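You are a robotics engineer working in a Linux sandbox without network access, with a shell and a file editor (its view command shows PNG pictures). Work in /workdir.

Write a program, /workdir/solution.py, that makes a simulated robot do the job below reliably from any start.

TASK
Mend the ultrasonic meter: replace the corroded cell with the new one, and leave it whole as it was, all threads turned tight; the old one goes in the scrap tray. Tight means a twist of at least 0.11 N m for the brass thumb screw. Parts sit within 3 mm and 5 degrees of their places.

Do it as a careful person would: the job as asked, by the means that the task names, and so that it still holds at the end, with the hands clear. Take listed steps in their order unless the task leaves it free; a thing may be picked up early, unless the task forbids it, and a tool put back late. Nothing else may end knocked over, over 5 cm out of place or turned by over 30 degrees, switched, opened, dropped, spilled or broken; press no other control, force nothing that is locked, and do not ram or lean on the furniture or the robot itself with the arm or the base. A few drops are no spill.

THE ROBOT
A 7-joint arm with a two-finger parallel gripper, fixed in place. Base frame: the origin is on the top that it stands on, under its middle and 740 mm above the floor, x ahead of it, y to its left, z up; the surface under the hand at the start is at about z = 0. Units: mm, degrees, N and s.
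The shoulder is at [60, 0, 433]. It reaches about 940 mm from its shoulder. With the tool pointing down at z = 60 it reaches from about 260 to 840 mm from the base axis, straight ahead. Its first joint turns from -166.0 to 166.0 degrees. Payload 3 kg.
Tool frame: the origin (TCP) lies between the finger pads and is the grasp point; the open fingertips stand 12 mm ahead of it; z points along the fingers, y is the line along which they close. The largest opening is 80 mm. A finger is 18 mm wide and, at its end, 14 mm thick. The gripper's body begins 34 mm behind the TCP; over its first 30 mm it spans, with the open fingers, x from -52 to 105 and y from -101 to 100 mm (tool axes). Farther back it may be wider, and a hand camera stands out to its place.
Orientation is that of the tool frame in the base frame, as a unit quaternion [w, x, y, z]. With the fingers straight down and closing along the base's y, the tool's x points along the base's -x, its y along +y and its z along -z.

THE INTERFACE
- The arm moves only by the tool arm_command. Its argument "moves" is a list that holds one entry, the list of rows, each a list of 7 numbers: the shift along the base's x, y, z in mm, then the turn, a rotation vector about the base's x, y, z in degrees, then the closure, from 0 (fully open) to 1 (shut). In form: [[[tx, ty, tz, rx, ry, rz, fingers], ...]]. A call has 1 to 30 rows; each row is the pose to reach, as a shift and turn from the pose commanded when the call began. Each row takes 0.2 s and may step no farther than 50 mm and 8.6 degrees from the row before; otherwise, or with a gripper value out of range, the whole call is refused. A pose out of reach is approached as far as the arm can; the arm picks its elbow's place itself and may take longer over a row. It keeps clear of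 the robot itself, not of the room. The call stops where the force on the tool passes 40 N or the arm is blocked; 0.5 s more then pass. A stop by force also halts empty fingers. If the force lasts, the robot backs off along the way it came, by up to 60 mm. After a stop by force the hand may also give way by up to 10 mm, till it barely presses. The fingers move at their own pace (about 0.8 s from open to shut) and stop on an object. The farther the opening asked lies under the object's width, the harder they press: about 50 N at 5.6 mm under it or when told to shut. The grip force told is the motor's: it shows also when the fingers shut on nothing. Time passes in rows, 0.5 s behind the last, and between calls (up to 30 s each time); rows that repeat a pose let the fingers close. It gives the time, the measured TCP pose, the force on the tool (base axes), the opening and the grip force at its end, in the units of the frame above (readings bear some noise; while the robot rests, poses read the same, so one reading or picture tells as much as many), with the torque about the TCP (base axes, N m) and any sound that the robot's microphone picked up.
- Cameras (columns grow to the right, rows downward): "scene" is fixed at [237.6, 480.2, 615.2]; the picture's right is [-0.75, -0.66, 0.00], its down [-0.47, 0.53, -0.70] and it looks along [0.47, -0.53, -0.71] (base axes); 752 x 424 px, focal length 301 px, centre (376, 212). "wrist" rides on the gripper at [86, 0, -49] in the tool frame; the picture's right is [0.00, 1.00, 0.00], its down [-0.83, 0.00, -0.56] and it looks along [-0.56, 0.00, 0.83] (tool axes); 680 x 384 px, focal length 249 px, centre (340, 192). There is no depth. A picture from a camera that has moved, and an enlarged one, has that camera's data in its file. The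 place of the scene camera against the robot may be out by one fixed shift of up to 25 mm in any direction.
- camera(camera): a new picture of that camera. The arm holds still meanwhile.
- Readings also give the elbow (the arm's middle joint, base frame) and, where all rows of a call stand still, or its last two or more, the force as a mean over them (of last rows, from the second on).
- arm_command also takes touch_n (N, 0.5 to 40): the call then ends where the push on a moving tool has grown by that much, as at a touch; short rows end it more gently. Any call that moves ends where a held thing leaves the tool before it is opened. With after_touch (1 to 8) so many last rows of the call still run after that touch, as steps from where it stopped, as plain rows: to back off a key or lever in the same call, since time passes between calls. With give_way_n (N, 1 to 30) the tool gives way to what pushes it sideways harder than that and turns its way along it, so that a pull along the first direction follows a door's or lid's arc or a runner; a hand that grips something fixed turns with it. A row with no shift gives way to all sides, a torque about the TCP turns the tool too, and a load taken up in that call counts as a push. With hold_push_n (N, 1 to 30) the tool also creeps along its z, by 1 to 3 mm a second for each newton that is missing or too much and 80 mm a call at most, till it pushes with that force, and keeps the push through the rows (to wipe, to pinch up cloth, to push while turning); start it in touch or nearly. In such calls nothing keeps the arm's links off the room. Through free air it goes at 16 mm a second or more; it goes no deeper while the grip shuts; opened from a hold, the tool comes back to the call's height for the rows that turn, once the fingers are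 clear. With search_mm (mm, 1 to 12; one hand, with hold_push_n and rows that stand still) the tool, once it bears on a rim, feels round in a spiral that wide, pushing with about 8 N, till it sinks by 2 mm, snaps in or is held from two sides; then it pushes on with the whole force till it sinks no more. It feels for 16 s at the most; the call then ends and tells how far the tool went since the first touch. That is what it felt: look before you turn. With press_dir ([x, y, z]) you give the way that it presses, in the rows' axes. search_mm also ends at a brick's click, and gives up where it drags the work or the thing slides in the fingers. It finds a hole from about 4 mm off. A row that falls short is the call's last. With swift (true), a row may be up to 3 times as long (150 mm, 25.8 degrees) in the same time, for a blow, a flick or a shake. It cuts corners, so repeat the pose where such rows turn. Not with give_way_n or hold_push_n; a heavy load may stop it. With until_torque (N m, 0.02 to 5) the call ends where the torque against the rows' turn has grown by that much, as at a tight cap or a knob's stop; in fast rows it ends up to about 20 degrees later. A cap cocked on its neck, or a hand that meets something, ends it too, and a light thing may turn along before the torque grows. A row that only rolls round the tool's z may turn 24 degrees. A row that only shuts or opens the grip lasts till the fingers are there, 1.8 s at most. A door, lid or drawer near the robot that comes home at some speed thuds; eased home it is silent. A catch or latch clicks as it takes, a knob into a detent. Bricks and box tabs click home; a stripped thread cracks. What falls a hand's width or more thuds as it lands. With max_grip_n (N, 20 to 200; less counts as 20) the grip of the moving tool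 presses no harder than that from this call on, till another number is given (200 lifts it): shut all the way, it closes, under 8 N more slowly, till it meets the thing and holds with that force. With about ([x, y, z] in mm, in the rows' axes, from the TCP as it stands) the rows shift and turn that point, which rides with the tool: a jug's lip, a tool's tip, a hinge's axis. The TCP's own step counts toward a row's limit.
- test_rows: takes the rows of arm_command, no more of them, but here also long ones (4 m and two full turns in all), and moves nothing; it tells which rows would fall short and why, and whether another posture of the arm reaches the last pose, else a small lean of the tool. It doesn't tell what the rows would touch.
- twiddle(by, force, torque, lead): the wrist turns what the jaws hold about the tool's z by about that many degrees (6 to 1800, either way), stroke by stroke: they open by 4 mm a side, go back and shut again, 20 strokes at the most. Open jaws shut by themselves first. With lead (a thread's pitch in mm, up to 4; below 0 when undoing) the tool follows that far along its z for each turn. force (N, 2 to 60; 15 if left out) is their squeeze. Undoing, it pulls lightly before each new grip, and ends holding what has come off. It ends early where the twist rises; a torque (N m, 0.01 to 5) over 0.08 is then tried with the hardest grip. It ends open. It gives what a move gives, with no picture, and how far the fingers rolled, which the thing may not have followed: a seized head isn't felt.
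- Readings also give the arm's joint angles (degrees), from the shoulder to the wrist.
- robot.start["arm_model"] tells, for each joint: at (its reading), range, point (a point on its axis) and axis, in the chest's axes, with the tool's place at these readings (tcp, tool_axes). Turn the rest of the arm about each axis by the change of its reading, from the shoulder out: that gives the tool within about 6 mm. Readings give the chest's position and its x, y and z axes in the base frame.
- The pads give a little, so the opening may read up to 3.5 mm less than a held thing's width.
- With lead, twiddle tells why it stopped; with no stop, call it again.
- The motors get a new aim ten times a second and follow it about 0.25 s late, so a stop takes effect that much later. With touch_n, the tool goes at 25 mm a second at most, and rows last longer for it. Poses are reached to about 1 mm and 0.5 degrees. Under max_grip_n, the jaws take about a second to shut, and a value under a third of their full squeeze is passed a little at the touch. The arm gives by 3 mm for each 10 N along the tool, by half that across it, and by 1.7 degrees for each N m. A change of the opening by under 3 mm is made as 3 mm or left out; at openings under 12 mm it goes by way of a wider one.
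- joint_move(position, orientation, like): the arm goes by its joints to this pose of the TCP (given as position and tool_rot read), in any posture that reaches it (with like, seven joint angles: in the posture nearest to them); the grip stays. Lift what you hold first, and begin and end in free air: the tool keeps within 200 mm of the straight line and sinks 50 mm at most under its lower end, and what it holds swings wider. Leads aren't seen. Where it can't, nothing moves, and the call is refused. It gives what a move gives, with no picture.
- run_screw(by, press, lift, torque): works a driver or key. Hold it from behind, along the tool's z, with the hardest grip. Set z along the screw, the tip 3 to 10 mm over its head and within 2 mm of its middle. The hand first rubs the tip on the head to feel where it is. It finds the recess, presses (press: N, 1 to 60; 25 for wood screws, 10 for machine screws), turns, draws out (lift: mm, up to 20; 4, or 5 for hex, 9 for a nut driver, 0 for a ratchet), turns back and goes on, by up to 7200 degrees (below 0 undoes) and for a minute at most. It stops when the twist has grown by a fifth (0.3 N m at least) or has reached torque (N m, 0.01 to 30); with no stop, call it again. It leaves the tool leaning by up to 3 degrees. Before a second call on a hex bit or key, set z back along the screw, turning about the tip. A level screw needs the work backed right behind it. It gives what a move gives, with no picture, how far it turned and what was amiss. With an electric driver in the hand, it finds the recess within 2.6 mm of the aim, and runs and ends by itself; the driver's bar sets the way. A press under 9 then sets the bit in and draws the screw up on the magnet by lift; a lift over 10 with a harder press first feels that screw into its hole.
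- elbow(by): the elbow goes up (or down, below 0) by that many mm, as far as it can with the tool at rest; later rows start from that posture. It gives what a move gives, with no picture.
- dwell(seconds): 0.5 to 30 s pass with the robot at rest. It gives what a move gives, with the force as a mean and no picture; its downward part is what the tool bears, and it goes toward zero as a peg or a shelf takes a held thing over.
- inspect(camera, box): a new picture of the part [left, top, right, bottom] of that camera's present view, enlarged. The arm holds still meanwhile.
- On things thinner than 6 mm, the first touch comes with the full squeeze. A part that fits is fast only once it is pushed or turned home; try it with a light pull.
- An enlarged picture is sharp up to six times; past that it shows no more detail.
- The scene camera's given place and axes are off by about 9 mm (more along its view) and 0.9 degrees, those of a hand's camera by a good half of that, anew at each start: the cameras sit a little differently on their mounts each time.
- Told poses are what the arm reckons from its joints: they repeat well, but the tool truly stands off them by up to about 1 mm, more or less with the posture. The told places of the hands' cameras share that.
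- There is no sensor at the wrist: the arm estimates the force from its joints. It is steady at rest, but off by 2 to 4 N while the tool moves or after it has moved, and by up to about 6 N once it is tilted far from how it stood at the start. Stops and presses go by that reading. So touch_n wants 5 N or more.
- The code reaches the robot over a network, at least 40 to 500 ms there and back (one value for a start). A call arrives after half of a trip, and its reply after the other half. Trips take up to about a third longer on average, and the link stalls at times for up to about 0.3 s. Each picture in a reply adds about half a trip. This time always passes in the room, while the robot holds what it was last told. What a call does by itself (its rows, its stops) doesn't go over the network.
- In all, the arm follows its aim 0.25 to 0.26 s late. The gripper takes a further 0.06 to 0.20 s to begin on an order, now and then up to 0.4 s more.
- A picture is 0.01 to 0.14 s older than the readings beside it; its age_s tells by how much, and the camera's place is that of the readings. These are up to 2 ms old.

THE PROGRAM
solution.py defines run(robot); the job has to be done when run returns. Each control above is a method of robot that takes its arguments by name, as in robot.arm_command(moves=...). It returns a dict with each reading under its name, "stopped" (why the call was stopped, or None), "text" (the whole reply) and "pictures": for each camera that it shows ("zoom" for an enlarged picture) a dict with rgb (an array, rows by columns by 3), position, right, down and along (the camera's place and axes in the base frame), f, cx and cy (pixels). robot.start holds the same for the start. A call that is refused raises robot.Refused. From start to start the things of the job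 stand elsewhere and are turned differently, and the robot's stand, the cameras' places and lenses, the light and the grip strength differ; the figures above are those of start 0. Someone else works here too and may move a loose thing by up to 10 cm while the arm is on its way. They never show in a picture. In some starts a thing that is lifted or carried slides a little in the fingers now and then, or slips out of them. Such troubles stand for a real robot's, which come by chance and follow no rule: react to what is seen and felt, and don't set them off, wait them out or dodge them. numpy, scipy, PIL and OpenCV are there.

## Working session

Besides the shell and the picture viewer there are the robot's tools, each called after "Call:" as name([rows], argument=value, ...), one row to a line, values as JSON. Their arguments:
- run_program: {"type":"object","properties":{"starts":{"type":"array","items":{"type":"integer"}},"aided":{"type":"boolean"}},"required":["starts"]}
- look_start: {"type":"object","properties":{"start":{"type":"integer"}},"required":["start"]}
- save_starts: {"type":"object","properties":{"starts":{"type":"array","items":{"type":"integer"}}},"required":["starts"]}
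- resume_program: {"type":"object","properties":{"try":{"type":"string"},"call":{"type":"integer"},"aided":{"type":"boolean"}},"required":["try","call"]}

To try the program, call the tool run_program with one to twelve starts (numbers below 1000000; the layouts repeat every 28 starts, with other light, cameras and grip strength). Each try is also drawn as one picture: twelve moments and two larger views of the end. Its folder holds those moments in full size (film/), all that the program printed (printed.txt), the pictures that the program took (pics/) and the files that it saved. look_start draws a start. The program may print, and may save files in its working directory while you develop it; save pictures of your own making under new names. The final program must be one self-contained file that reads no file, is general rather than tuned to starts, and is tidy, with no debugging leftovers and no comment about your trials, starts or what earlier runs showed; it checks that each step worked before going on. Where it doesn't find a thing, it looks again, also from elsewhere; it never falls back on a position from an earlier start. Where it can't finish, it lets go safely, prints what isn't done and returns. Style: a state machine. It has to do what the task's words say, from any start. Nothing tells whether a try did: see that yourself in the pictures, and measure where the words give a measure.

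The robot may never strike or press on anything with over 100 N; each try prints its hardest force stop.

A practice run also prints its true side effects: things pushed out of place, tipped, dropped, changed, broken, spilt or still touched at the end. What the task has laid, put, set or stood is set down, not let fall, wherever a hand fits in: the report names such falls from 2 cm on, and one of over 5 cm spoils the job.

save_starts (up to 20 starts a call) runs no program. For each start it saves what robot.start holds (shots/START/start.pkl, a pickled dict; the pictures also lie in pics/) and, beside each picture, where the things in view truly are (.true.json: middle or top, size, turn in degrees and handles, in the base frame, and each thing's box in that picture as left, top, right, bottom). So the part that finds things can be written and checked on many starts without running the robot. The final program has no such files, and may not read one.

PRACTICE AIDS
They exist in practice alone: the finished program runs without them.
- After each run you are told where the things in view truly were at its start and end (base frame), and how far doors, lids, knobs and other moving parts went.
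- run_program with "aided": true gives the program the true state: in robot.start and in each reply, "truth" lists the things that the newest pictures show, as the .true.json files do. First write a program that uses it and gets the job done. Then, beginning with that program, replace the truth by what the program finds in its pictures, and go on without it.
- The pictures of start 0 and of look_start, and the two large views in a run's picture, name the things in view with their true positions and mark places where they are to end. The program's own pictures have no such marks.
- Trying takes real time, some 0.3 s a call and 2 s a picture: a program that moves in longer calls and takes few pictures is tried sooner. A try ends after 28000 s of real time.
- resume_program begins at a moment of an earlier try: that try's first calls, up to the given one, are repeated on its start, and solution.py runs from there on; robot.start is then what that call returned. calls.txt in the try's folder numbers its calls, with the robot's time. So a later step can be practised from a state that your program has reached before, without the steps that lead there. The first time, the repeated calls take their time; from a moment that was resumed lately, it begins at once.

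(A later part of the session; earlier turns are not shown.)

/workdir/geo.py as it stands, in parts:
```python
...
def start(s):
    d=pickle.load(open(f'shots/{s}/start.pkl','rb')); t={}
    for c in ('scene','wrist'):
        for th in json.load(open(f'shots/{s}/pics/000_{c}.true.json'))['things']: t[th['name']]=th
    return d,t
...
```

```bash
cd /workdir
mkdir -p src; cat > src/a_geom.py <<'E'
"""Change the cell of the ultrasonic meter.

A state machine: find the meter, calibrate the hand camera on its display, undo the thumb screws,
lift the cover off with the screws hanging in it, put the old cell in the scrap tray, press the new
one in with its red end at the red post, put the cover back and tighten the screws.

Units are mm, degrees and N. Poses are 4x4 matrices. The meter's frame lies on the table under the
middle of the cover, with x toward the red post and y toward the display.
"""
import itertools
from collections import Counter

import cv2
import numpy as np
from scipy import ndimage
from scipy.optimize import least_squares
from scipy.spatial.transform import Rotation

# ---------------------------------------------------------------- sizes of the parts

DECK_Z = 78.0
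SCREW_X = 44.0
HEAD_RADIUS, HEAD_HEIGHT = 9.0, 15.0
THREAD_PITCH, THREAD_ANGLE = 0.7, 2200.0
COVER_LENGTH, COVER_WIDTH, COVER_HEIGHT = 111.0, 45.0, 28.0
CELL_RADIUS, CELL_BACK, CELL_BAND, CELL_FRONT = 9.0, -25.0, 15.5, 24.0
CELL_SEAT_Z = 91.0
LCD = (-3.5, 45.5, 35.4, 58.9)
LCD_Z = 84.3
TRAY_LENGTH, TRAY_WIDTH, TRAY_HEIGHT, TRAY_FLOOR = 140.0, 100.0, 30.0, 4.0
LEAFLET_WIDTH, LEAFLET_HEIGHT, LEAFLET_LEAN, LEAFLET_DEPTH = 420.0, 265.0, 125.0, 195.0

# Boxes are (x0, x1, y0, y1, z0, z1).
METER_BODY = (-57, 57, -24, 68, 0, LCD_Z)
METER_PLATE = (-104, 104, -28, 76, 0, 11)
METER_PIPE = (-80, 80, 0, 48, 0, 62)
CELL_HOLDER = (-31, 31, -16, 16, DECK_Z, 100)
SCREW_STAND = (168, 250, 98, 126, 0, 43)
BENCH_FITTINGS = [METER_BODY, METER_PLATE, METER_PIPE, CELL_HOLDER, SCREW_STAND,
                  (155, 265, 98, 126, 0, 8), (150, 342, -14, 17, 0, 4)]
BENCH_FITTINGS += [(x - 3, x + 3, y - 1.5, y + 1.5, 0, 13) for x in (180, 220, 270, 310) for y in (-9.5, 12.5)]
COVER_BOX = (-COVER_LENGTH / 2, COVER_LENGTH / 2, -COVER_WIDTH / 2, COVER_WIDTH / 2, 0, COVER_HEIGHT)
HEAD_BOXES = [(x - 11, x + 11, -11, 11, COVER_HEIGHT, COVER_HEIGHT + 21) for x in (-SCREW_X, SCREW_X)]
CELL_BOX = (-26, 26, -9, 9, -9, 9)
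TRAY_BOX = (-TRAY_LENGTH / 2, TRAY_LENGTH / 2, -TRAY_WIDTH / 2, TRAY_WIDTH / 2, 0, TRAY_HEIGHT)

# The robot: its slab and mast in the base frame, its hand in the tool frame.
SHOULDER = np.array([60.0, 0.0])
ROBOT_STAND = [(-230, 145, -115, 220, 0, 102), (-200, -130, 145, 215, 0, 900)]
FINGERTIP = 12.0
HAND_BOXES = [(-24, 24, -101, 101, -105, -34), (-53, -24, -17, 17, -88, -45),
              (70, 106, -16, 16, -88, -42), (24, 70, -7, 7, -100, -65), (-45, 45, -90, 85, -160, -105)]


def finger_boxes(opening):
    half = opening / 2
    return [(-9, 9, *sorted((side * half, side * (half + thickness))), top, tip)
            for side in (-1, 1) for thickness, top, tip in ((14, -8, FINGERTIP), (25, -34, -8))]


# ---------------------------------------------------------------- poses

DOWN = np.diag([-1.0, 1.0, -1.0, 1.0])


def wrap(angle):
    return (angle + 180.0) % 360.0 - 180.0


def unit(vector):
    return vector / np.linalg.norm(vector, axis=-1, keepdims=True)


def heading(vector):
    return float(np.degrees(np.arctan2(vector[1], vector[0])))


def motion(x=0.0, y=0.0, z=0.0, rx=0.0, ry=0.0, rz=0.0):
    """The pose of a shift and a rotation vector."""
    pose = np.eye(4)
    pose[:3, :3] = cv2.Rodrigues(np.radians([rx, ry, rz]).astype(float))[0]
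    pose[:3, 3] = x, y, z
    return pose


def level(x, y, z, yaw):
    return motion(x, y, z, rz=yaw)


def raised(pose, height):
    return motion(z=height) @ pose


def inverse(pose):
    return np.linalg.inv(pose)


def apply(pose, points):
    return np.asarray(points, float) @ pose[:3, :3].T + pose[:3, 3]


def place(pose):
    return pose[:3, 3]


def yaw_of(pose):
    return heading(pose[:3, 0])


def tilt_of(pose):
    return float(np.degrees(np.arccos(np.clip(abs(pose[2, 2]), 0, 1))))


def rotation_between(start, end):
    return Rotation.from_matrix(end[:3, :3] @ start[:3, :3].T).as_rotvec(degrees=True)


def distance(a, b):
    return float(np.linalg.norm(place(a) - place(b)))


def box_surface(box, spacing):
    """Points on the faces of a box."""
    axes = [np.linspace(box[i], box[i + 1], int(np.ceil((box[i + 1] - box[i]) / spacing)) + 1) for i in (0, 2, 4)]
    points = np.stack(np.meshgrid(*axes, indexing="ij"), -1).reshape(-1, 3)
    return points[((points == box[::2]) | (points == box[1::2])).any(1)]


def hidden_by(box, eye, points):
    """Which points the box hides from the eye; all are given in the box's frame."""
    ray = points - eye
    ray = np.where(np.abs(ray) < 1e-9, 1e-9, ray)
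    a, b = (np.array(box[::2]) - eye) / ray, (np.array(box[1::2]) - eye) / ray
    enter, leave = np.minimum(a, b).max(-1), np.maximum(a, b).min(-1)
    return (enter < leave) & (leave > 0) & (enter < 0.995)


def ring(x, radius, count=48):
    """A circle about the x axis."""
    angles = np.linspace(0, 2 * np.pi, count, endpoint=False)
    return np.stack([np.full(count, x), radius * np.cos(angles), radius * np.sin(angles)], 1)


def grid(xs, ys, zs):
    return np.array(list(itertools.product(xs, ys, zs)), float)

E
cat > src/b_view.py <<'E'

# ---------------------------------------------------------------- pictures

def told_pose(picture):
    """The camera's pose as the robot tells it: x to the right, y down, z along the view."""
    left, _, right = np.linalg.svd(np.array([picture["right"], picture["down"], picture["along"]], float).T)
    pose = np.eye(4)
    pose[:3, :3], pose[:3, 3] = left @ right, picture["position"]
    return pose


def colour_cast(rgb):
    """The tint of the picture's grey things, as a gain for each channel."""
    pixels = rgb[::4, ::4].reshape(-1, 3).astype(float)
    pixels = pixels[(pixels.min(1) > 35) & (pixels.max(1) < 245)]
    if len(pixels) < 50:
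        return np.ones(3)
    return np.median(pixels / pixels.mean(1, keepdims=True), 0)


class View:
    """A picture with its camera. The blockers are (pose, box) pairs that may hide things in it."""

    def __init__(self, picture, mount_error=np.zeros(6), cast=None, blockers=()):
        self.told = told_pose(picture)
        self.pose = self.told @ motion(*mount_error)
        self.f = picture["f"]
        self.centre = np.array([picture["cx"], picture["cy"]]) - 0.5
        self.rgb = np.asarray(picture["rgb"])
        self.size = np.array(self.rgb.shape[1::-1])
        self.cast = colour_cast(self.rgb) if cast is None else cast
        self.colour = (self.rgb / self.cast).astype(np.float32)
        self.grey = self.colour.mean(2)
        self.blockers = list(blockers)

    def project(self, points, pose=None):
        pose = self.pose if pose is None else pose
        local = (np.asarray(points, float) - place(pose)) @ pose[:3, :3]
        return self.centre + self.f * local[..., :2] / np.maximum(local[..., 2:], 1.0)

    def ray(self, pixel):
        return unit(self.pose[:3, :3] @ np.append((np.asarray(pixel) - self.centre) / self.f, 1.0))

    def on_plane(self, pixel, z):
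        """Where the pixel's ray meets that height, or None."""
        ray = self.ray(pixel)
        return None if ray[2] > -0.1 else place(self.pose) + ray * (z - self.pose[2, 3]) / ray[2]

    def scale(self, point):
        """Pixels per mm at that point."""
        return self.f / max((point - place(self.pose)) @ self.pose[:3, 2], 1.0)

    def within(self, pixels, border=2.0):
        return ((pixels >= border) & (pixels <= self.size - 1 - border)).all(-1)

    def sees(self, points, blockers=()):
        seen = self.within(self.project(points))
        for pose, box in self.blockers + list(blockers):
            into = inverse(pose)
            seen &= ~hidden_by(box, apply(into, place(self.pose)), apply(into, points))
        return seen

    @staticmethod
    def sample(image, pixels):
        coordinates = [pixels[..., 1], pixels[..., 0]]
        if image.ndim == 2:
            return ndimage.map_coordinates(image, coordinates, order=1, mode="nearest")
        return np.stack([View.sample(image[..., i], pixels) for i in range(image.shape[2])], -1)

    def hue_map(self, name, blur=0.7):
        """How red, green or brass-coloured each pixel is; grey gives 0."""
        r, g, b = cv2.split(cv2.GaussianBlur(self.colour, (0, 0), blur))
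        total = r + g + b + 25.0
        if name == "red":
            return (r - g - np.abs(g - b)) / total
        if name == "green":
            return (g - np.maximum(r, b)) / total
        return (g - b - 0.8 * np.abs(0.78 * r - g)) / total


def blobs(mask, least_area, close=0):
    """The pixels (column, row) of each patch of a mask, the largest first."""
    mask = mask.astype(np.uint8)
    joined = cv2.morphologyEx(mask, cv2.MORPH_CLOSE, np.ones((close, close), np.uint8)) if close > 1 else mask
    _, labels, stats, _ = cv2.connectedComponentsWithStats(joined)
    found = []
    for label in np.argsort(-stats[1:, cv2.CC_STAT_AREA]) + 1:
        x, y, w, h, area = stats[label]
        if area < least_area:
            break
        rows, columns = np.nonzero(labels[y:y + h, x:x + w] == label)
        found.append(np.stack([columns + x, rows + y], 1).astype(float))
    return found


def crossing(rays):
    """The point nearest to some (origin, direction) rays, and by how much it misses them."""
    across = [np.eye(3) - np.outer(direction, direction) for _, direction in rays]
    point = np.linalg.lstsq(sum(across), sum(m @ origin for m, (origin, _) in zip(across, rays)), rcond=None)[0]
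    return point, max(np.linalg.norm(m @ (point - origin)) for m, (origin, _) in zip(across, rays))


def trace(view, points, tangents, reach, dark_line=False):
    """Look across a predicted outline, up to reach mm to each side, for its edge or dark line.

    Gives the pixels found, the normals in the picture, and which points gave a result.
    """
    pixels = view.project(points)
    along = unit(view.project(points + 0.1 * tangents) - pixels + 1e-12)
    normals = along[:, ::-1] * (-1, 1)
    scale = view.scale(points.mean(0))
    half = int(np.clip(reach * scale, 3, 60)) + 2
    offsets = np.arange(-half, half + 0.1, 0.5)
    spread = np.linspace(-1, 1, 5) * np.clip(0.7 * scale, 1.0, 4.0)
    probes = (pixels[:, None, None] + offsets[:, None, None] * normals[:, None, None]
              + spread[:, None] * along[:, None, None])
    if dark_line:
        profile = view.sample(view.grey, probes).mean(2)
        width = 2 * np.clip(0.45 * scale, 1.0, 3.0)
        strength = ndimage.gaussian_filter1d(profile, width, 1, order=2, mode="nearest") * width ** 2
    else:
        profile = view.sample(view.colour, probes).mean(2)
        slope = ndimage.gaussian_filter1d(profile, 2.2, 1, order=1, mode="nearest")
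        strength = np.linalg.norm(slope, axis=2) * 2.2
    peaks = (strength[:, 1:-1] >= strength[:, :-2]) & (strength[:, 1:-1] > strength[:, 2:])
    merit = np.sqrt(np.maximum(strength[:, 1:-1], 0)) * np.exp(-0.7 * (offsets[1:-1] / half) ** 2) * peaks
    best, each = merit.argmax(1) + 1, np.arange(len(points))
    before, at, after = (strength[each, best + i] for i in (-1, 0, 1))
    offset = offsets[best] + 0.25 * (before - after) / np.minimum(before - 2 * at + after, -1e-6)
    found = pixels + np.clip(offset, -half, half)[:, None] * normals
    return found, normals, (merit.max(1) > 0) & (at > 3.0) & view.within(found, 3)


def fit_outline(views, outline, pose, slack, reaches, dark_line=False):
    """Move a pose, by about the six values of slack, until its outline lies on the pictures' edges.

    outline(view, pose) gives the visible points and their tangents in the thing's own frame.
    Returns the pose and the share of the outline that was found where it should be.
    """
    slack, change, share = np.array(slack, float), np.zeros(6), 0.0
    for reach in reaches:
        now, matches, wanted = pose @ motion(*change), [], 0
        for view in views:
            points, tangents = outline(view, now)
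            if len(points) < 4:
                continue
            found, normals, good = trace(view, apply(now, points), tangents @ now[:3, :3].T, reach, dark_line)
            tolerance = max(0.15 * reach * view.scale(place(now)), 0.5)
            matches.append((view, points[good], found[good], normals[good], tolerance))
            wanted += len(points)
        if sum(len(match[1]) for match in matches) < 8:
            return now, 0.0

        def misses(values):
            moved = pose @ motion(*values)
            return np.concatenate([((view.project(apply(moved, points)) - found) * normals).sum(1) / tolerance
                                   for view, points, found, normals, tolerance in matches])

        def cost(values):
            miss = misses(values)
            return np.concatenate([np.sign(miss) * np.sqrt(np.log1p(miss ** 2)), values / slack])

        change = least_squares(cost, change, x_scale=slack, max_nfev=25).x
        share = float((np.abs(misses(change)) < 2.5).sum() / wanted)
    return pose @ motion(*change), share


def fit_hulls(parts, pose, slack):
    """Move a pose until bodies fill patches of pixels. parts holds (view, body's points, pixels).

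    Returns the pose and the typical miss in mm.
    """
    directions = ring(0, 1, 32)[:, 1:]
    slack, terms = np.array(slack, float), []
    for view, points, pixels in parts:
        extent = pixels @ directions.T
        uncut = view.within(pixels[extent.argmax(0)])
        terms.append((view, points, directions[uncut], extent.max(0)[uncut] + 0.5, view.scale(place(pose))))

    def misses(values):
        moved = pose @ motion(*values)
        return np.concatenate([((view.project(apply(moved, points)) @ ways.T).max(0) - extent) / scale
                               for view, points, ways, extent, scale in terms])

    def cost(values):
        miss = misses(values) / 0.7
        return np.concatenate([np.sign(miss) * np.sqrt(2 * np.sqrt(1 + miss ** 2) - 2), values / slack])

    change = least_squares(cost, np.zeros(6), x_scale=slack, max_nfev=40).x
    miss = np.abs(misses(change))
    return pose @ motion(*change), float(np.percentile(miss, 70)) if len(miss) > 8 else np.inf

E
cat > src/c_find.py <<'E'

# ---------------------------------------------------------------- finding the meter

def meter_pattern():
    """Points on and round the shut meter, each with its brightness from 0 to 1."""
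    top = DECK_Z + COVER_HEIGHT
    groups = [(grid((-24, -12, 0, 12, 24), (-15, 0, 15), [top]), 1.0),
              (grid((-50, 50), (-17, 17), [top]), 1.0),
              (grid((-46, -30, -14), (34, 48, 62), [LCD_Z + 0.5]), 0.9),
              (grid((6, 21, 36), (42, 53), [LCD_Z + 0.5]), 0.7),
              (grid((-92, 92), (0, 16, 32, 48), [12]), 0.2),
              (grid((-75, 75), (-18, 66), [12]), 0.2),
              (grid((-45, -22, 0, 22, 45), (-24.5, 68.5), [68]), 0.0),
              (grid((-57.5, 57.5), (-12, 10, 32, 54), [68]), 0.0),
              (grid((-125, 125), (-20, 25, 70), [0]), 0.5),
              (grid((-70, 0, 70), (-55, 100), [0]), 0.5)]
    return np.vstack([points for points, _ in groups]), np.concatenate([np.full(len(p), v) for p, v in groups])


def brass_spots(view, z):
    """The middles of brass patches that could be screw heads at that height, as (pixel, point)."""
    spots = []
    for pixels in blobs(view.hue_map("brass") > 0.075, 3, close=3)[:60]:
        pixel = (pixels.min(0) + pixels.max(0)) / 2
        point = view.on_plane(pixel, z)
        if point is not None and 40 < len(pixels) / view.scale(point) ** 2 < 900:
            spots.append((pixel, point))
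    return spots


def find_meter(view):
    """Rough poses of the meter as (score, pose), the likeliest first."""
    points, shades = meter_pattern()
    head_z = DECK_Z + COVER_HEIGHT + 9
    brightness = np.log(cv2.GaussianBlur(view.grey, (0, 0), 0.8) + 12)
    brass = cv2.dilate(view.hue_map("brass"), np.ones((3, 3), np.uint8))
    solids = [METER_BODY, (*COVER_BOX[:4], DECK_Z, DECK_Z + COVER_HEIGHT - 0.5)]
    results = []
    for _, head in brass_spots(view, head_z):
        if not 250 < np.linalg.norm(head[:2] - SHOULDER) < 850:
            continue
        poses = np.array([level(head[0], head[1], 0, yaw) @ motion(x=end * SCREW_X)
                          for yaw in range(0, 360, 3) for end in (-1, 1)])
        turns, origins = poses[:, :3, :3], poses[:, None, :3, 3]
        eyes = (place(view.pose) - origins) @ turns
        world = points @ turns.transpose(0, 2, 1) + origins
        pixels = view.project(world)
        seen = view.sees(world)
        for box in solids:
            seen &= ~hidden_by(box, eyes, points)
        count = np.maximum(seen.sum(1, keepdims=True), 1)
        values = view.sample(brightness, pixels)
        a = (values - (values * seen).sum(1, keepdims=True) / count) * seen
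        b = (shades - (shades * seen).sum(1, keepdims=True) / count) * seen
        match = (a * b).sum(1) / np.sqrt((a * a).sum(1) * (b * b).sum(1) + 1e-6)
        heads = view.project(grid((-SCREW_X, SCREW_X), [0], [head_z]) @ turns.transpose(0, 2, 1) + origins)
        both = np.where(view.within(heads), np.clip(view.sample(brass, heads) / 0.1, 0, 1), 0.3).min(1)
        score = match * np.minimum(count[:, 0] / 40, 1) + 0.3 * both
        results.append((float(score.max()), poses[score.argmax()]))
    return sorted(results, key=lambda result: -result[0])


def lcd_outline(view, pose):
    x0, x1, y0, y1 = LCD
    long_sides = grid(np.linspace(x0 + 4, x1 - 4, 12), (y0, y1), [LCD_Z])
    short_sides = grid((x0, x1), np.linspace(y0 + 3.5, y1 - 3.5, 8), [LCD_Z])
    points = np.vstack([long_sides, short_sides])
    tangents = np.repeat([[1.0, 0, 0], [0, 1.0, 0]], [len(long_sides), len(short_sides)], 0)
    seen = view.sees(apply(pose, points))
    return points[seen], tangents[seen]


def match_lcd(view, meter, span, yaws):
    """Slide the meter's pose, by up to span mm and the given turns, until its LCD fits the picture."""
    x0, x1, y0, y1 = LCD
    step, rim = 0.5, 3.0
    xs, ys = np.arange(x0 - rim, x1 + rim, step), np.arange(y0 - rim, y1 + rim, step)
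    outside = np.maximum.outer(np.maximum(y0 - ys, ys - y1), np.maximum(x0 - xs, xs - x1))
    template = np.where(np.abs(outside) < 0.6, 0.0, np.where(outside < 0, 0.7, 1.0)).astype(np.float32)
    template = cv2.GaussianBlur(template, (0, 0), 1.2)
    pad = int(span / step)
    wide_x, wide_y = np.meshgrid(*(v[0] + step * np.arange(-pad, len(v) + pad) for v in (xs, ys)))
    plane = np.stack([wide_x, wide_y, np.full(wide_x.shape, LCD_Z)], -1)
    middle = motion((x0 + x1) / 2, (y0 + y1) / 2)
    best = (-1.0, meter)
    for yaw in yaws:
        pose = meter @ middle @ motion(rz=yaw) @ inverse(middle)
        patch = cv2.GaussianBlur(view.sample(view.grey, view.project(apply(pose, plane))), (0, 0), 1.0)
        _, score, _, (column, row) = cv2.minMaxLoc(cv2.matchTemplate(patch, template, cv2.TM_CCOEFF_NORMED))
        if score > best[0]:
            best = (score, pose @ motion((column - pad) * step, (row - pad) * step))
    return best[1]


def calibrate(sightings, meter):
    """Solve for the camera's mount error and the meter's pose from (view, fitted meter pose) pairs.

    Each view may also be off by a little of its own, as the arm's reckoning is.
    """
    traces = []
    for view, pose in sightings:
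        points, tangents = lcd_outline(view, pose)
        found, normals, good = trace(view, apply(pose, points), tangents @ pose[:3, :3].T, 0.8, dark_line=True)
        traces.append((view, points[good], found[good], normals[good]))
    arm_slack = np.tile([0.35] * 3 + [0.06] * 3, len(traces))

    def meter_at(values):
        return level(*(place(meter)[:2] + values[6:8]), values[8], yaw_of(meter) + values[9])

    def cost(values):
        mount, pose = motion(*values[:6]), meter_at(values)
        terms = [values[:6] / [5, 5, 7, 0.7, 0.7, 0.7], values[8:9] / 0.3, values[10:] / arm_slack]
        for (view, points, found, normals), own in zip(traces, values[10:].reshape(-1, 6)):
            pixels = view.project(apply(pose, points), view.told @ motion(*own) @ mount)
            miss = ((pixels - found) * normals).sum(1) / 0.5
            terms.append(np.sign(miss) * np.sqrt(2 * np.sqrt(1 + miss ** 2) - 2))
        return np.concatenate(terms)

    values = least_squares(cost, np.zeros(10 + len(arm_slack)), max_nfev=60).x
    return values[:6], meter_at(values), float(np.abs(values[10:] / arm_slack).max())


# ---------------------------------------------------------------- finding the loose things

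def find_leaflet(views, meter):
    """The pose of the middle of the leaflet's foot, with y toward its back, or None."""
    half = LEAFLET_WIDTH / 2
    slope = unit(np.array([0, LEAFLET_LEAN, LEAFLET_HEIGHT]))
    foot = grid(np.linspace(-half + 8, half - 8, 28), [0], [0])
    rise = np.linspace(15, 150, 7)[:, None] * slope
    edge = np.vstack([foot, rise + (half, 0, 0), rise - (half, 0, 0)])
    inward = np.vstack([np.tile(slope * 1.3, (len(foot), 1)), np.repeat([[-1, 0, 0], [1, 0, 0]], len(rise), 0)])
    outward = -inward * (1, 1.7, 0)
    images = [np.log(cv2.GaussianBlur(view.grey, (0, 0), 0.8) + 12) for view in views]
    solids = [(meter, (*METER_BODY[:5], 125))]

    def scores(guesses):
        poses = np.array([meter @ level(x, y, 0, yaw) for x, y, yaw in guesses])
        inner, outer = ((edge + 4.5 * way) @ poses[:, :3, :3].transpose(0, 2, 1) + poses[:, None, :3, 3]
                        for way in (inward, outward))
        total, count = np.zeros(inner.shape[:2]), np.zeros(inner.shape[:2])
        for view, image in zip(views, images):
            seen = view.sees(inner, solids)
            step = view.sample(image, view.project(inner)) - view.sample(image, view.project(outer))
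            total += np.clip(step / 0.25, -0.5, 1) * seen
            count += seen
        return (total / np.maximum(count, 1)).mean(1)

    def best_of(xs, ys, yaws):
        guesses = grid(xs, ys, yaws)
        score = np.concatenate([scores(part) for part in np.array_split(guesses, len(guesses) // 1500 + 1)])
        return guesses[score.argmax()], score.max()

    (x, y, yaw), _ = best_of(range(-240, 241, 120), range(90, 380, 4), np.arange(-24, 24.1, 1.5))
    shifts = np.arange(-160, 161, 4)
    score, x, y, yaw = max((s, *guess) for guess, s in (
        best_of([x + shift], y + shift * np.tan(np.radians(yaw)) + np.arange(-6, 7, 2), yaw + np.arange(-2, 2.1, 0.5))
        for shift in shifts))
    return meter @ level(x, y, 0, yaw) if score > 0.4 else None


def shows_leaflet(view, pixel, leaflet):
    """Whether that pixel looks at the leaflet's face, where cells and screws are drawn."""
    if leaflet is None:
        return False
    eye, ray = apply(inverse(leaflet), place(view.pose)), view.ray(pixel) @ leaflet[:3, :3]
    normal = np.array([0, -LEAFLET_HEIGHT, LEAFLET_LEAN])
    if ray @ normal >= 0:
        return False
    x, _, z = eye - ray * (eye @ normal) / (ray @ normal)
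    return abs(x) < LEAFLET_WIDTH / 2 + 5 and 12 < z < LEAFLET_HEIGHT + 15


def tray_body():
    corners = [(sx * (TRAY_LENGTH / 2 - inset), sy * (TRAY_WIDTH / 2 - inset), z)
               for inset, z in ((14, TRAY_HEIGHT - 1), (20, 1)) for sx in (-1, 1) for sy in (-1, 1)]
    return np.vstack([ring(0, 14, 16)[:, [1, 2, 0]] + corner for corner in corners])


def find_tray(view):
    """Poses of tray-shaped red patches as (miss in mm, pose), the best first."""
    results = []
    for pixels in blobs(view.hue_map("red") > 0.09, 150, close=5)[:4]:
        hull = cv2.convexHull(pixels.astype(np.float32))[:, 0]
        rim = [view.on_plane(pixel, TRAY_HEIGHT * 0.7) for pixel in hull]
        if any(point is None for point in rim):
            continue
        (x, y), sides, angle = cv2.minAreaRect(np.array(rim, np.float32)[:, :2])
        if min(sides) > 50 and 90 < max(sides) < 230:
            fits = [fit_hulls([(view, tray_body(), pixels)], level(x, y, 0, angle + turn), (50, 50, .01, .01, .01, 30))
                    for turn in (0, 90)]
            results.append(min(fits, key=lambda fit: fit[1])[::-1])
    return sorted(results, key=lambda result: result[0])

E
cat > t1.py <<'E'
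import time,pickle,json
exec(''.join(open(f'src/{n}.py').read() for n in ('a_geom','b_view','c_find')))
from geo import start
for s in range(28):
    d,t=start(s); cv=t['white battery cover']; o=f'{s:2d}'
    for c in ('scene','wrist'):
        t0=time.time(); v=View(d['pictures'][c]); r=find_meter(v)
        o+=f' | {c} '
        good=[x for x in r if np.linalg.norm(place(x[1])[:2]-cv['centre'][:2])<50 and abs(wrap(yaw_of(x[1])-cv['yaw']))<20]
        bad=[x for x in r if not any(x is g for g in good)]
        o+=(f"{good[0][0]:.2f} d{np.linalg.norm(place(good[0][1])[:2]-cv['centre'][:2]):3.0f} a{wrap(yaw_of(good[0][1])-cv['yaw']):3.0f}" if good else '  --          ')+f" bad {bad[0][0] if bad else 0:.2f} {time.time()-t0:.1f}s"
    print(o)
E
python3 t1.py
```

```text
 0 | scene 1.24 d 21 a -3 bad 0.00 0.1s | wrist 1.22 d  8 a  0 bad 0.35 0.1s
 1 | scene 1.25 d 21 a  0 bad 0.00 0.1s | wrist 1.24 d  3 a  0 bad 0.00 0.1s
 2 | scene 1.27 d 10 a  0 bad 0.00 0.1s | wrist 1.21 d 14 a -3 bad 0.00 0.1s
 3 | scene 1.17 d 16 a -3 bad 0.00 0.1s | wrist 1.27 d  7 a  0 bad 0.00 0.1s
 4 | scene 1.21 d 28 a -3 bad 0.25 0.1s | wrist 1.17 d 11 a -3 bad 0.48 0.1s
 5 | scene 1.21 d 23 a  3 bad -0.03 0.1s | wrist 1.24 d  9 a -3 bad 0.45 0.1s
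 6 | scene 1.17 d  7 a  0 bad 0.00 0.1s | wrist   --           bad 0.00 0.0s
 7 | scene 1.23 d 13 a  0 bad 0.67 0.1s | wrist 1.25 d  8 a  0 bad 0.00 0.1s
 8 | scene 1.23 d 13 a  0 bad 0.28 0.1s | wrist 1.21 d  5 a  0 bad 0.62 0.1s
 9 | scene 1.21 d  6 a -3 bad 0.00 0.1s | wrist 1.23 d  4 a  3 bad 0.00 0.1s
10 | scene 1.27 d 24 a  0 bad 0.60 0.1s | wrist 1.16 d  5 a  3 bad 0.57 0.1s
11 | scene   --           bad 0.00 0.0s | wrist 1.27 d  2 a  0 bad 0.58 0.1s
12 | scene 1.24 d 23 a  3 bad 0.00 0.1s | wrist   --           bad 1.10 0.0s
13 | scene 1.25 d 23 a  0 bad 0.51 0.1s | wrist 1.24 d  4 a  3 bad 0.00 0.1s
14 | scene 1.02 d 11 a  0 bad 0.05 0.0s | wrist 1.17 d  2 a -3 bad 0.00 0.1s
15 | scene 1.27 d 17 a  0 bad 0.00 0.1s | wrist 1.19 d  8 a  3 bad 1.18 0.1s
16 | scene 1.24 d 26 a  0 bad 0.00 0.0s | wrist 1.26 d  4 a  0 bad 0.00 0.0s
17 | scene 1.22 d 16 a -3 bad 0.43 0.1s | wrist 1.26 d  9 a  0 bad 0.00 0.0s
18 | scene 1.27 d 17 a  0 bad 0.00 0.0s | wrist   --           bad 0.00 0.0s
19 | scene 1.18 d 19 a  0 bad 0.00 0.0s | wrist 1.27 d  0 a  0 bad 0.00 0.0s
20 | scene 1.23 d 18 a  0 bad 0.51 0.1s | wrist 1.19 d  4 a  0 bad 0.00 0.0s
21 | scene 1.20 d 31 a  3 bad 0.00 0.0s | wrist 1.27 d  2 a  0 bad 0.00 0.0s
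22 | scene 1.18 d 13 a -3 bad 0.66 0.1s | wrist 1.23 d  1 a -3 bad 0.00 0.0s
23 | scene 1.23 d 15 a -3 bad 0.00 0.1s | wrist   --           bad 0.00 0.0s
24 | scene 1.26 d 35 a  3 bad 0.00 0.0s | wrist 1.28 d  9 a  0 bad 0.00 0.0s
25 | scene 1.24 d 12 a  0 bad 0.00 0.0s | wrist   --           bad 0.63 0.0s
26 | scene   --           bad 0.53 0.0s | wrist 1.20 d  2 a  3 bad 0.00 0.1s
27 | scene 1.27 d 17 a -3 bad 0.00 0.1s | wrist 1.20 d  7 a  0 bad 0.00 0.1s
```

```bash
cd /workdir && ls && cat src/a_geom.py
```

```text
base.py
cal1.py
cal2.py
cal3.py
cal4.py
cal5.py
cal6.py
e0.npy
ex1.py
geo.py
mont.py
pics
runs
shots
solution.py
src
start0
t1.py
tab.py
"""Change the cell of the ultrasonic meter.

A state machine: find the meter, calibrate the hand camera on its display, undo the thumb screws,
lift the cover off with the screws hanging in it, put the old cell in the scrap tray, press the new
one in with its red end at the red post, put the cover back and tighten the screws.

Units are mm, degrees and N. Poses are 4x4 matrices. The meter's frame lies on the table under the
middle of the cover, with x toward the red post and y toward the display.
"""
import itertools
from collections import Counter

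import cv2
import numpy as np
from scipy import ndimage
from scipy.optimize import least_squares
from scipy.spatial.transform import Rotation

# ---------------------------------------------------------------- sizes of the parts

DECK_Z = 78.0
SCREW_X = 44.0
HEAD_RADIUS, HEAD_HEIGHT = 9.0, 15.0
THREAD_PITCH, THREAD_ANGLE = 0.7, 2200.0
COVER_LENGTH, COVER_WIDTH, COVER_HEIGHT = 111.0, 45.0, 28.0
CELL_RADIUS, CELL_BACK, CELL_BAND, CELL_FRONT = 9.0, -25.0, 15.5, 24.0
CELL_SEAT_Z = 91.0
LCD = (-3.5, 45.5, 35.4, 58.9)
LCD_Z = 84.3
TRAY_LENGTH, TRAY_WIDTH, TRAY_HEIGHT, TRAY_FLOOR = 140.0, 100.0, 30.0, 4.0
LEAFLET_WIDTH, LEAFLET_HEIGHT, LEAFLET_LEAN, LEAFLET_DEPTH = 420.0, 265.0, 125.0, 195.0

# Boxes are (x0, x1, y0, y1, z0, z1).
METER_BODY = (-57, 57, -24, 68, 0, LCD_Z)
METER_PLATE = (-104, 104, -28, 76, 0, 11)
METER_PIPE = (-80, 80, 0, 48, 0, 62)
CELL_HOLDER = (-31, 31, -16, 16, DECK_Z, 100)
SCREW_STAND = (168, 250, 98, 126, 0, 43)
BENCH_FITTINGS = [METER_BODY, METER_PLATE, METER_PIPE, CELL_HOLDER, SCREW_STAND,
                  (155, 265, 98, 126, 0, 8), (150, 342, -14, 17, 0, 4)]
BENCH_FITTINGS += [(x - 3, x + 3, y - 1.5, y + 1.5, 0, 13) for x in (180, 220, 270, 310) for y in (-9.5, 12.5)]
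COVER_BOX = (-COVER_LENGTH / 2, COVER_LENGTH / 2, -COVER_WIDTH / 2, COVER_WIDTH / 2, 0, COVER_HEIGHT)
HEAD_BOXES = [(x - 11, x + 11, -11, 11, COVER_HEIGHT, COVER_HEIGHT + 21) for x in (-SCREW_X, SCREW_X)]
CELL_BOX = (-26, 26, -9, 9, -9, 9)
TRAY_BOX = (-TRAY_LENGTH / 2, TRAY_LENGTH / 2, -TRAY_WIDTH / 2, TRAY_WIDTH / 2, 0, TRAY_HEIGHT)

# The robot: its slab and mast in the base frame, its hand in the tool frame.
SHOULDER = np.array([60.0, 0.0])
ROBOT_STAND = [(-230, 145, -115, 220, 0, 102), (-200, -130, 145, 215, 0, 900)]
FINGERTIP = 12.0
HAND_BOXES = [(-24, 24, -101, 101, -105, -34), (-53, -24, -17, 17, -88, -45),
              (70, 106, -16, 16, -88, -42), (24, 70, -7, 7, -100, -65), (-45, 45, -90, 85, -160, -105)]


def finger_boxes(opening):
    half = opening / 2
    return [(-9, 9, *sorted((side * half, side * (half + thickness))), top, tip)
            for side in (-1, 1) for thickness, top, tip in ((14, -8, FINGERTIP), (25, -34, -8))]


# ---------------------------------------------------------------- poses

DOWN = np.diag([-1.0, 1.0, -1.0, 1.0])


def wrap(angle):
    return (angle + 180.0) % 360.0 - 180.0


def unit(vector):
    return vector / np.linalg.norm(vector, axis=-1, keepdims=True)


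def heading(vector):
    return float(np.degrees(np.arctan2(vector[1], vector[0])))


def motion(x=0.0, y=0.0, z=0.0, rx=0.0, ry=0.0, rz=0.0):
    """The pose of a shift and a rotation vector."""
    pose = np.eye(4)
    pose[:3, :3] = cv2.Rodrigues(np.radians([rx, ry, rz]).astype(float))[0]
    pose[:3, 3] = x, y, z
    return pose


def level(x, y, z, yaw):
    return motion(x, y, z, rz=yaw)


def raised(pose, height):
    return motion(z=height) @ pose


def inverse(pose):
    return np.linalg.inv(pose)


def apply(pose, points):
    return np.asarray(points, float) @ pose[:3, :3].T + pose[:3, 3]


def place(pose):
    return pose[:3, 3]


def yaw_of(pose):
    return heading(pose[:3, 0])


def tilt_of(pose):
    return float(np.degrees(np.arccos(np.clip(abs(pose[2, 2]), 0, 1))))


def rotation_between(start, end):
    return Rotation.from_matrix(end[:3, :3] @ start[:3, :3].T).as_rotvec(degrees=True)


def distance(a, b):
    return float(np.linalg.norm(place(a) - place(b)))


def box_surface(box, spacing):
    """Points on the faces of a box."""
    axes = [np.linspace(box[i], box[i + 1], int(np.ceil((box[i + 1] - box[i]) / spacing)) + 1) for i in (0, 2, 4)]
    points = np.stack(np.meshgrid(*axes, indexing="ij"), -1).reshape(-1, 3)
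    return points[((points == box[::2]) | (points == box[1::2])).any(1)]


def hidden_by(box, eye, points):
    """Which points the box hides from the eye; all are given in the box's frame."""
    ray = points - eye
    ray = np.where(np.abs(ray) < 1e-9, 1e-9, ray)
    a, b = (np.array(box[::2]) - eye) / ray, (np.array(box[1::2]) - eye) / ray
    enter, leave = np.minimum(a, b).max(-1), np.maximum(a, b).min(-1)
    return (enter < leave) & (leave > 0) & (enter < 0.995)


def ring(x, radius, count=48):
    """A circle about the x axis."""
    angles = np.linspace(0, 2 * np.pi, count, endpoint=False)
    return np.stack([np.full(count, x), radius * np.cos(angles), radius * np.sin(angles)], 1)


def grid(xs, ys, zs):
    return np.array(list(itertools.product(xs, ys, zs)), float)
```

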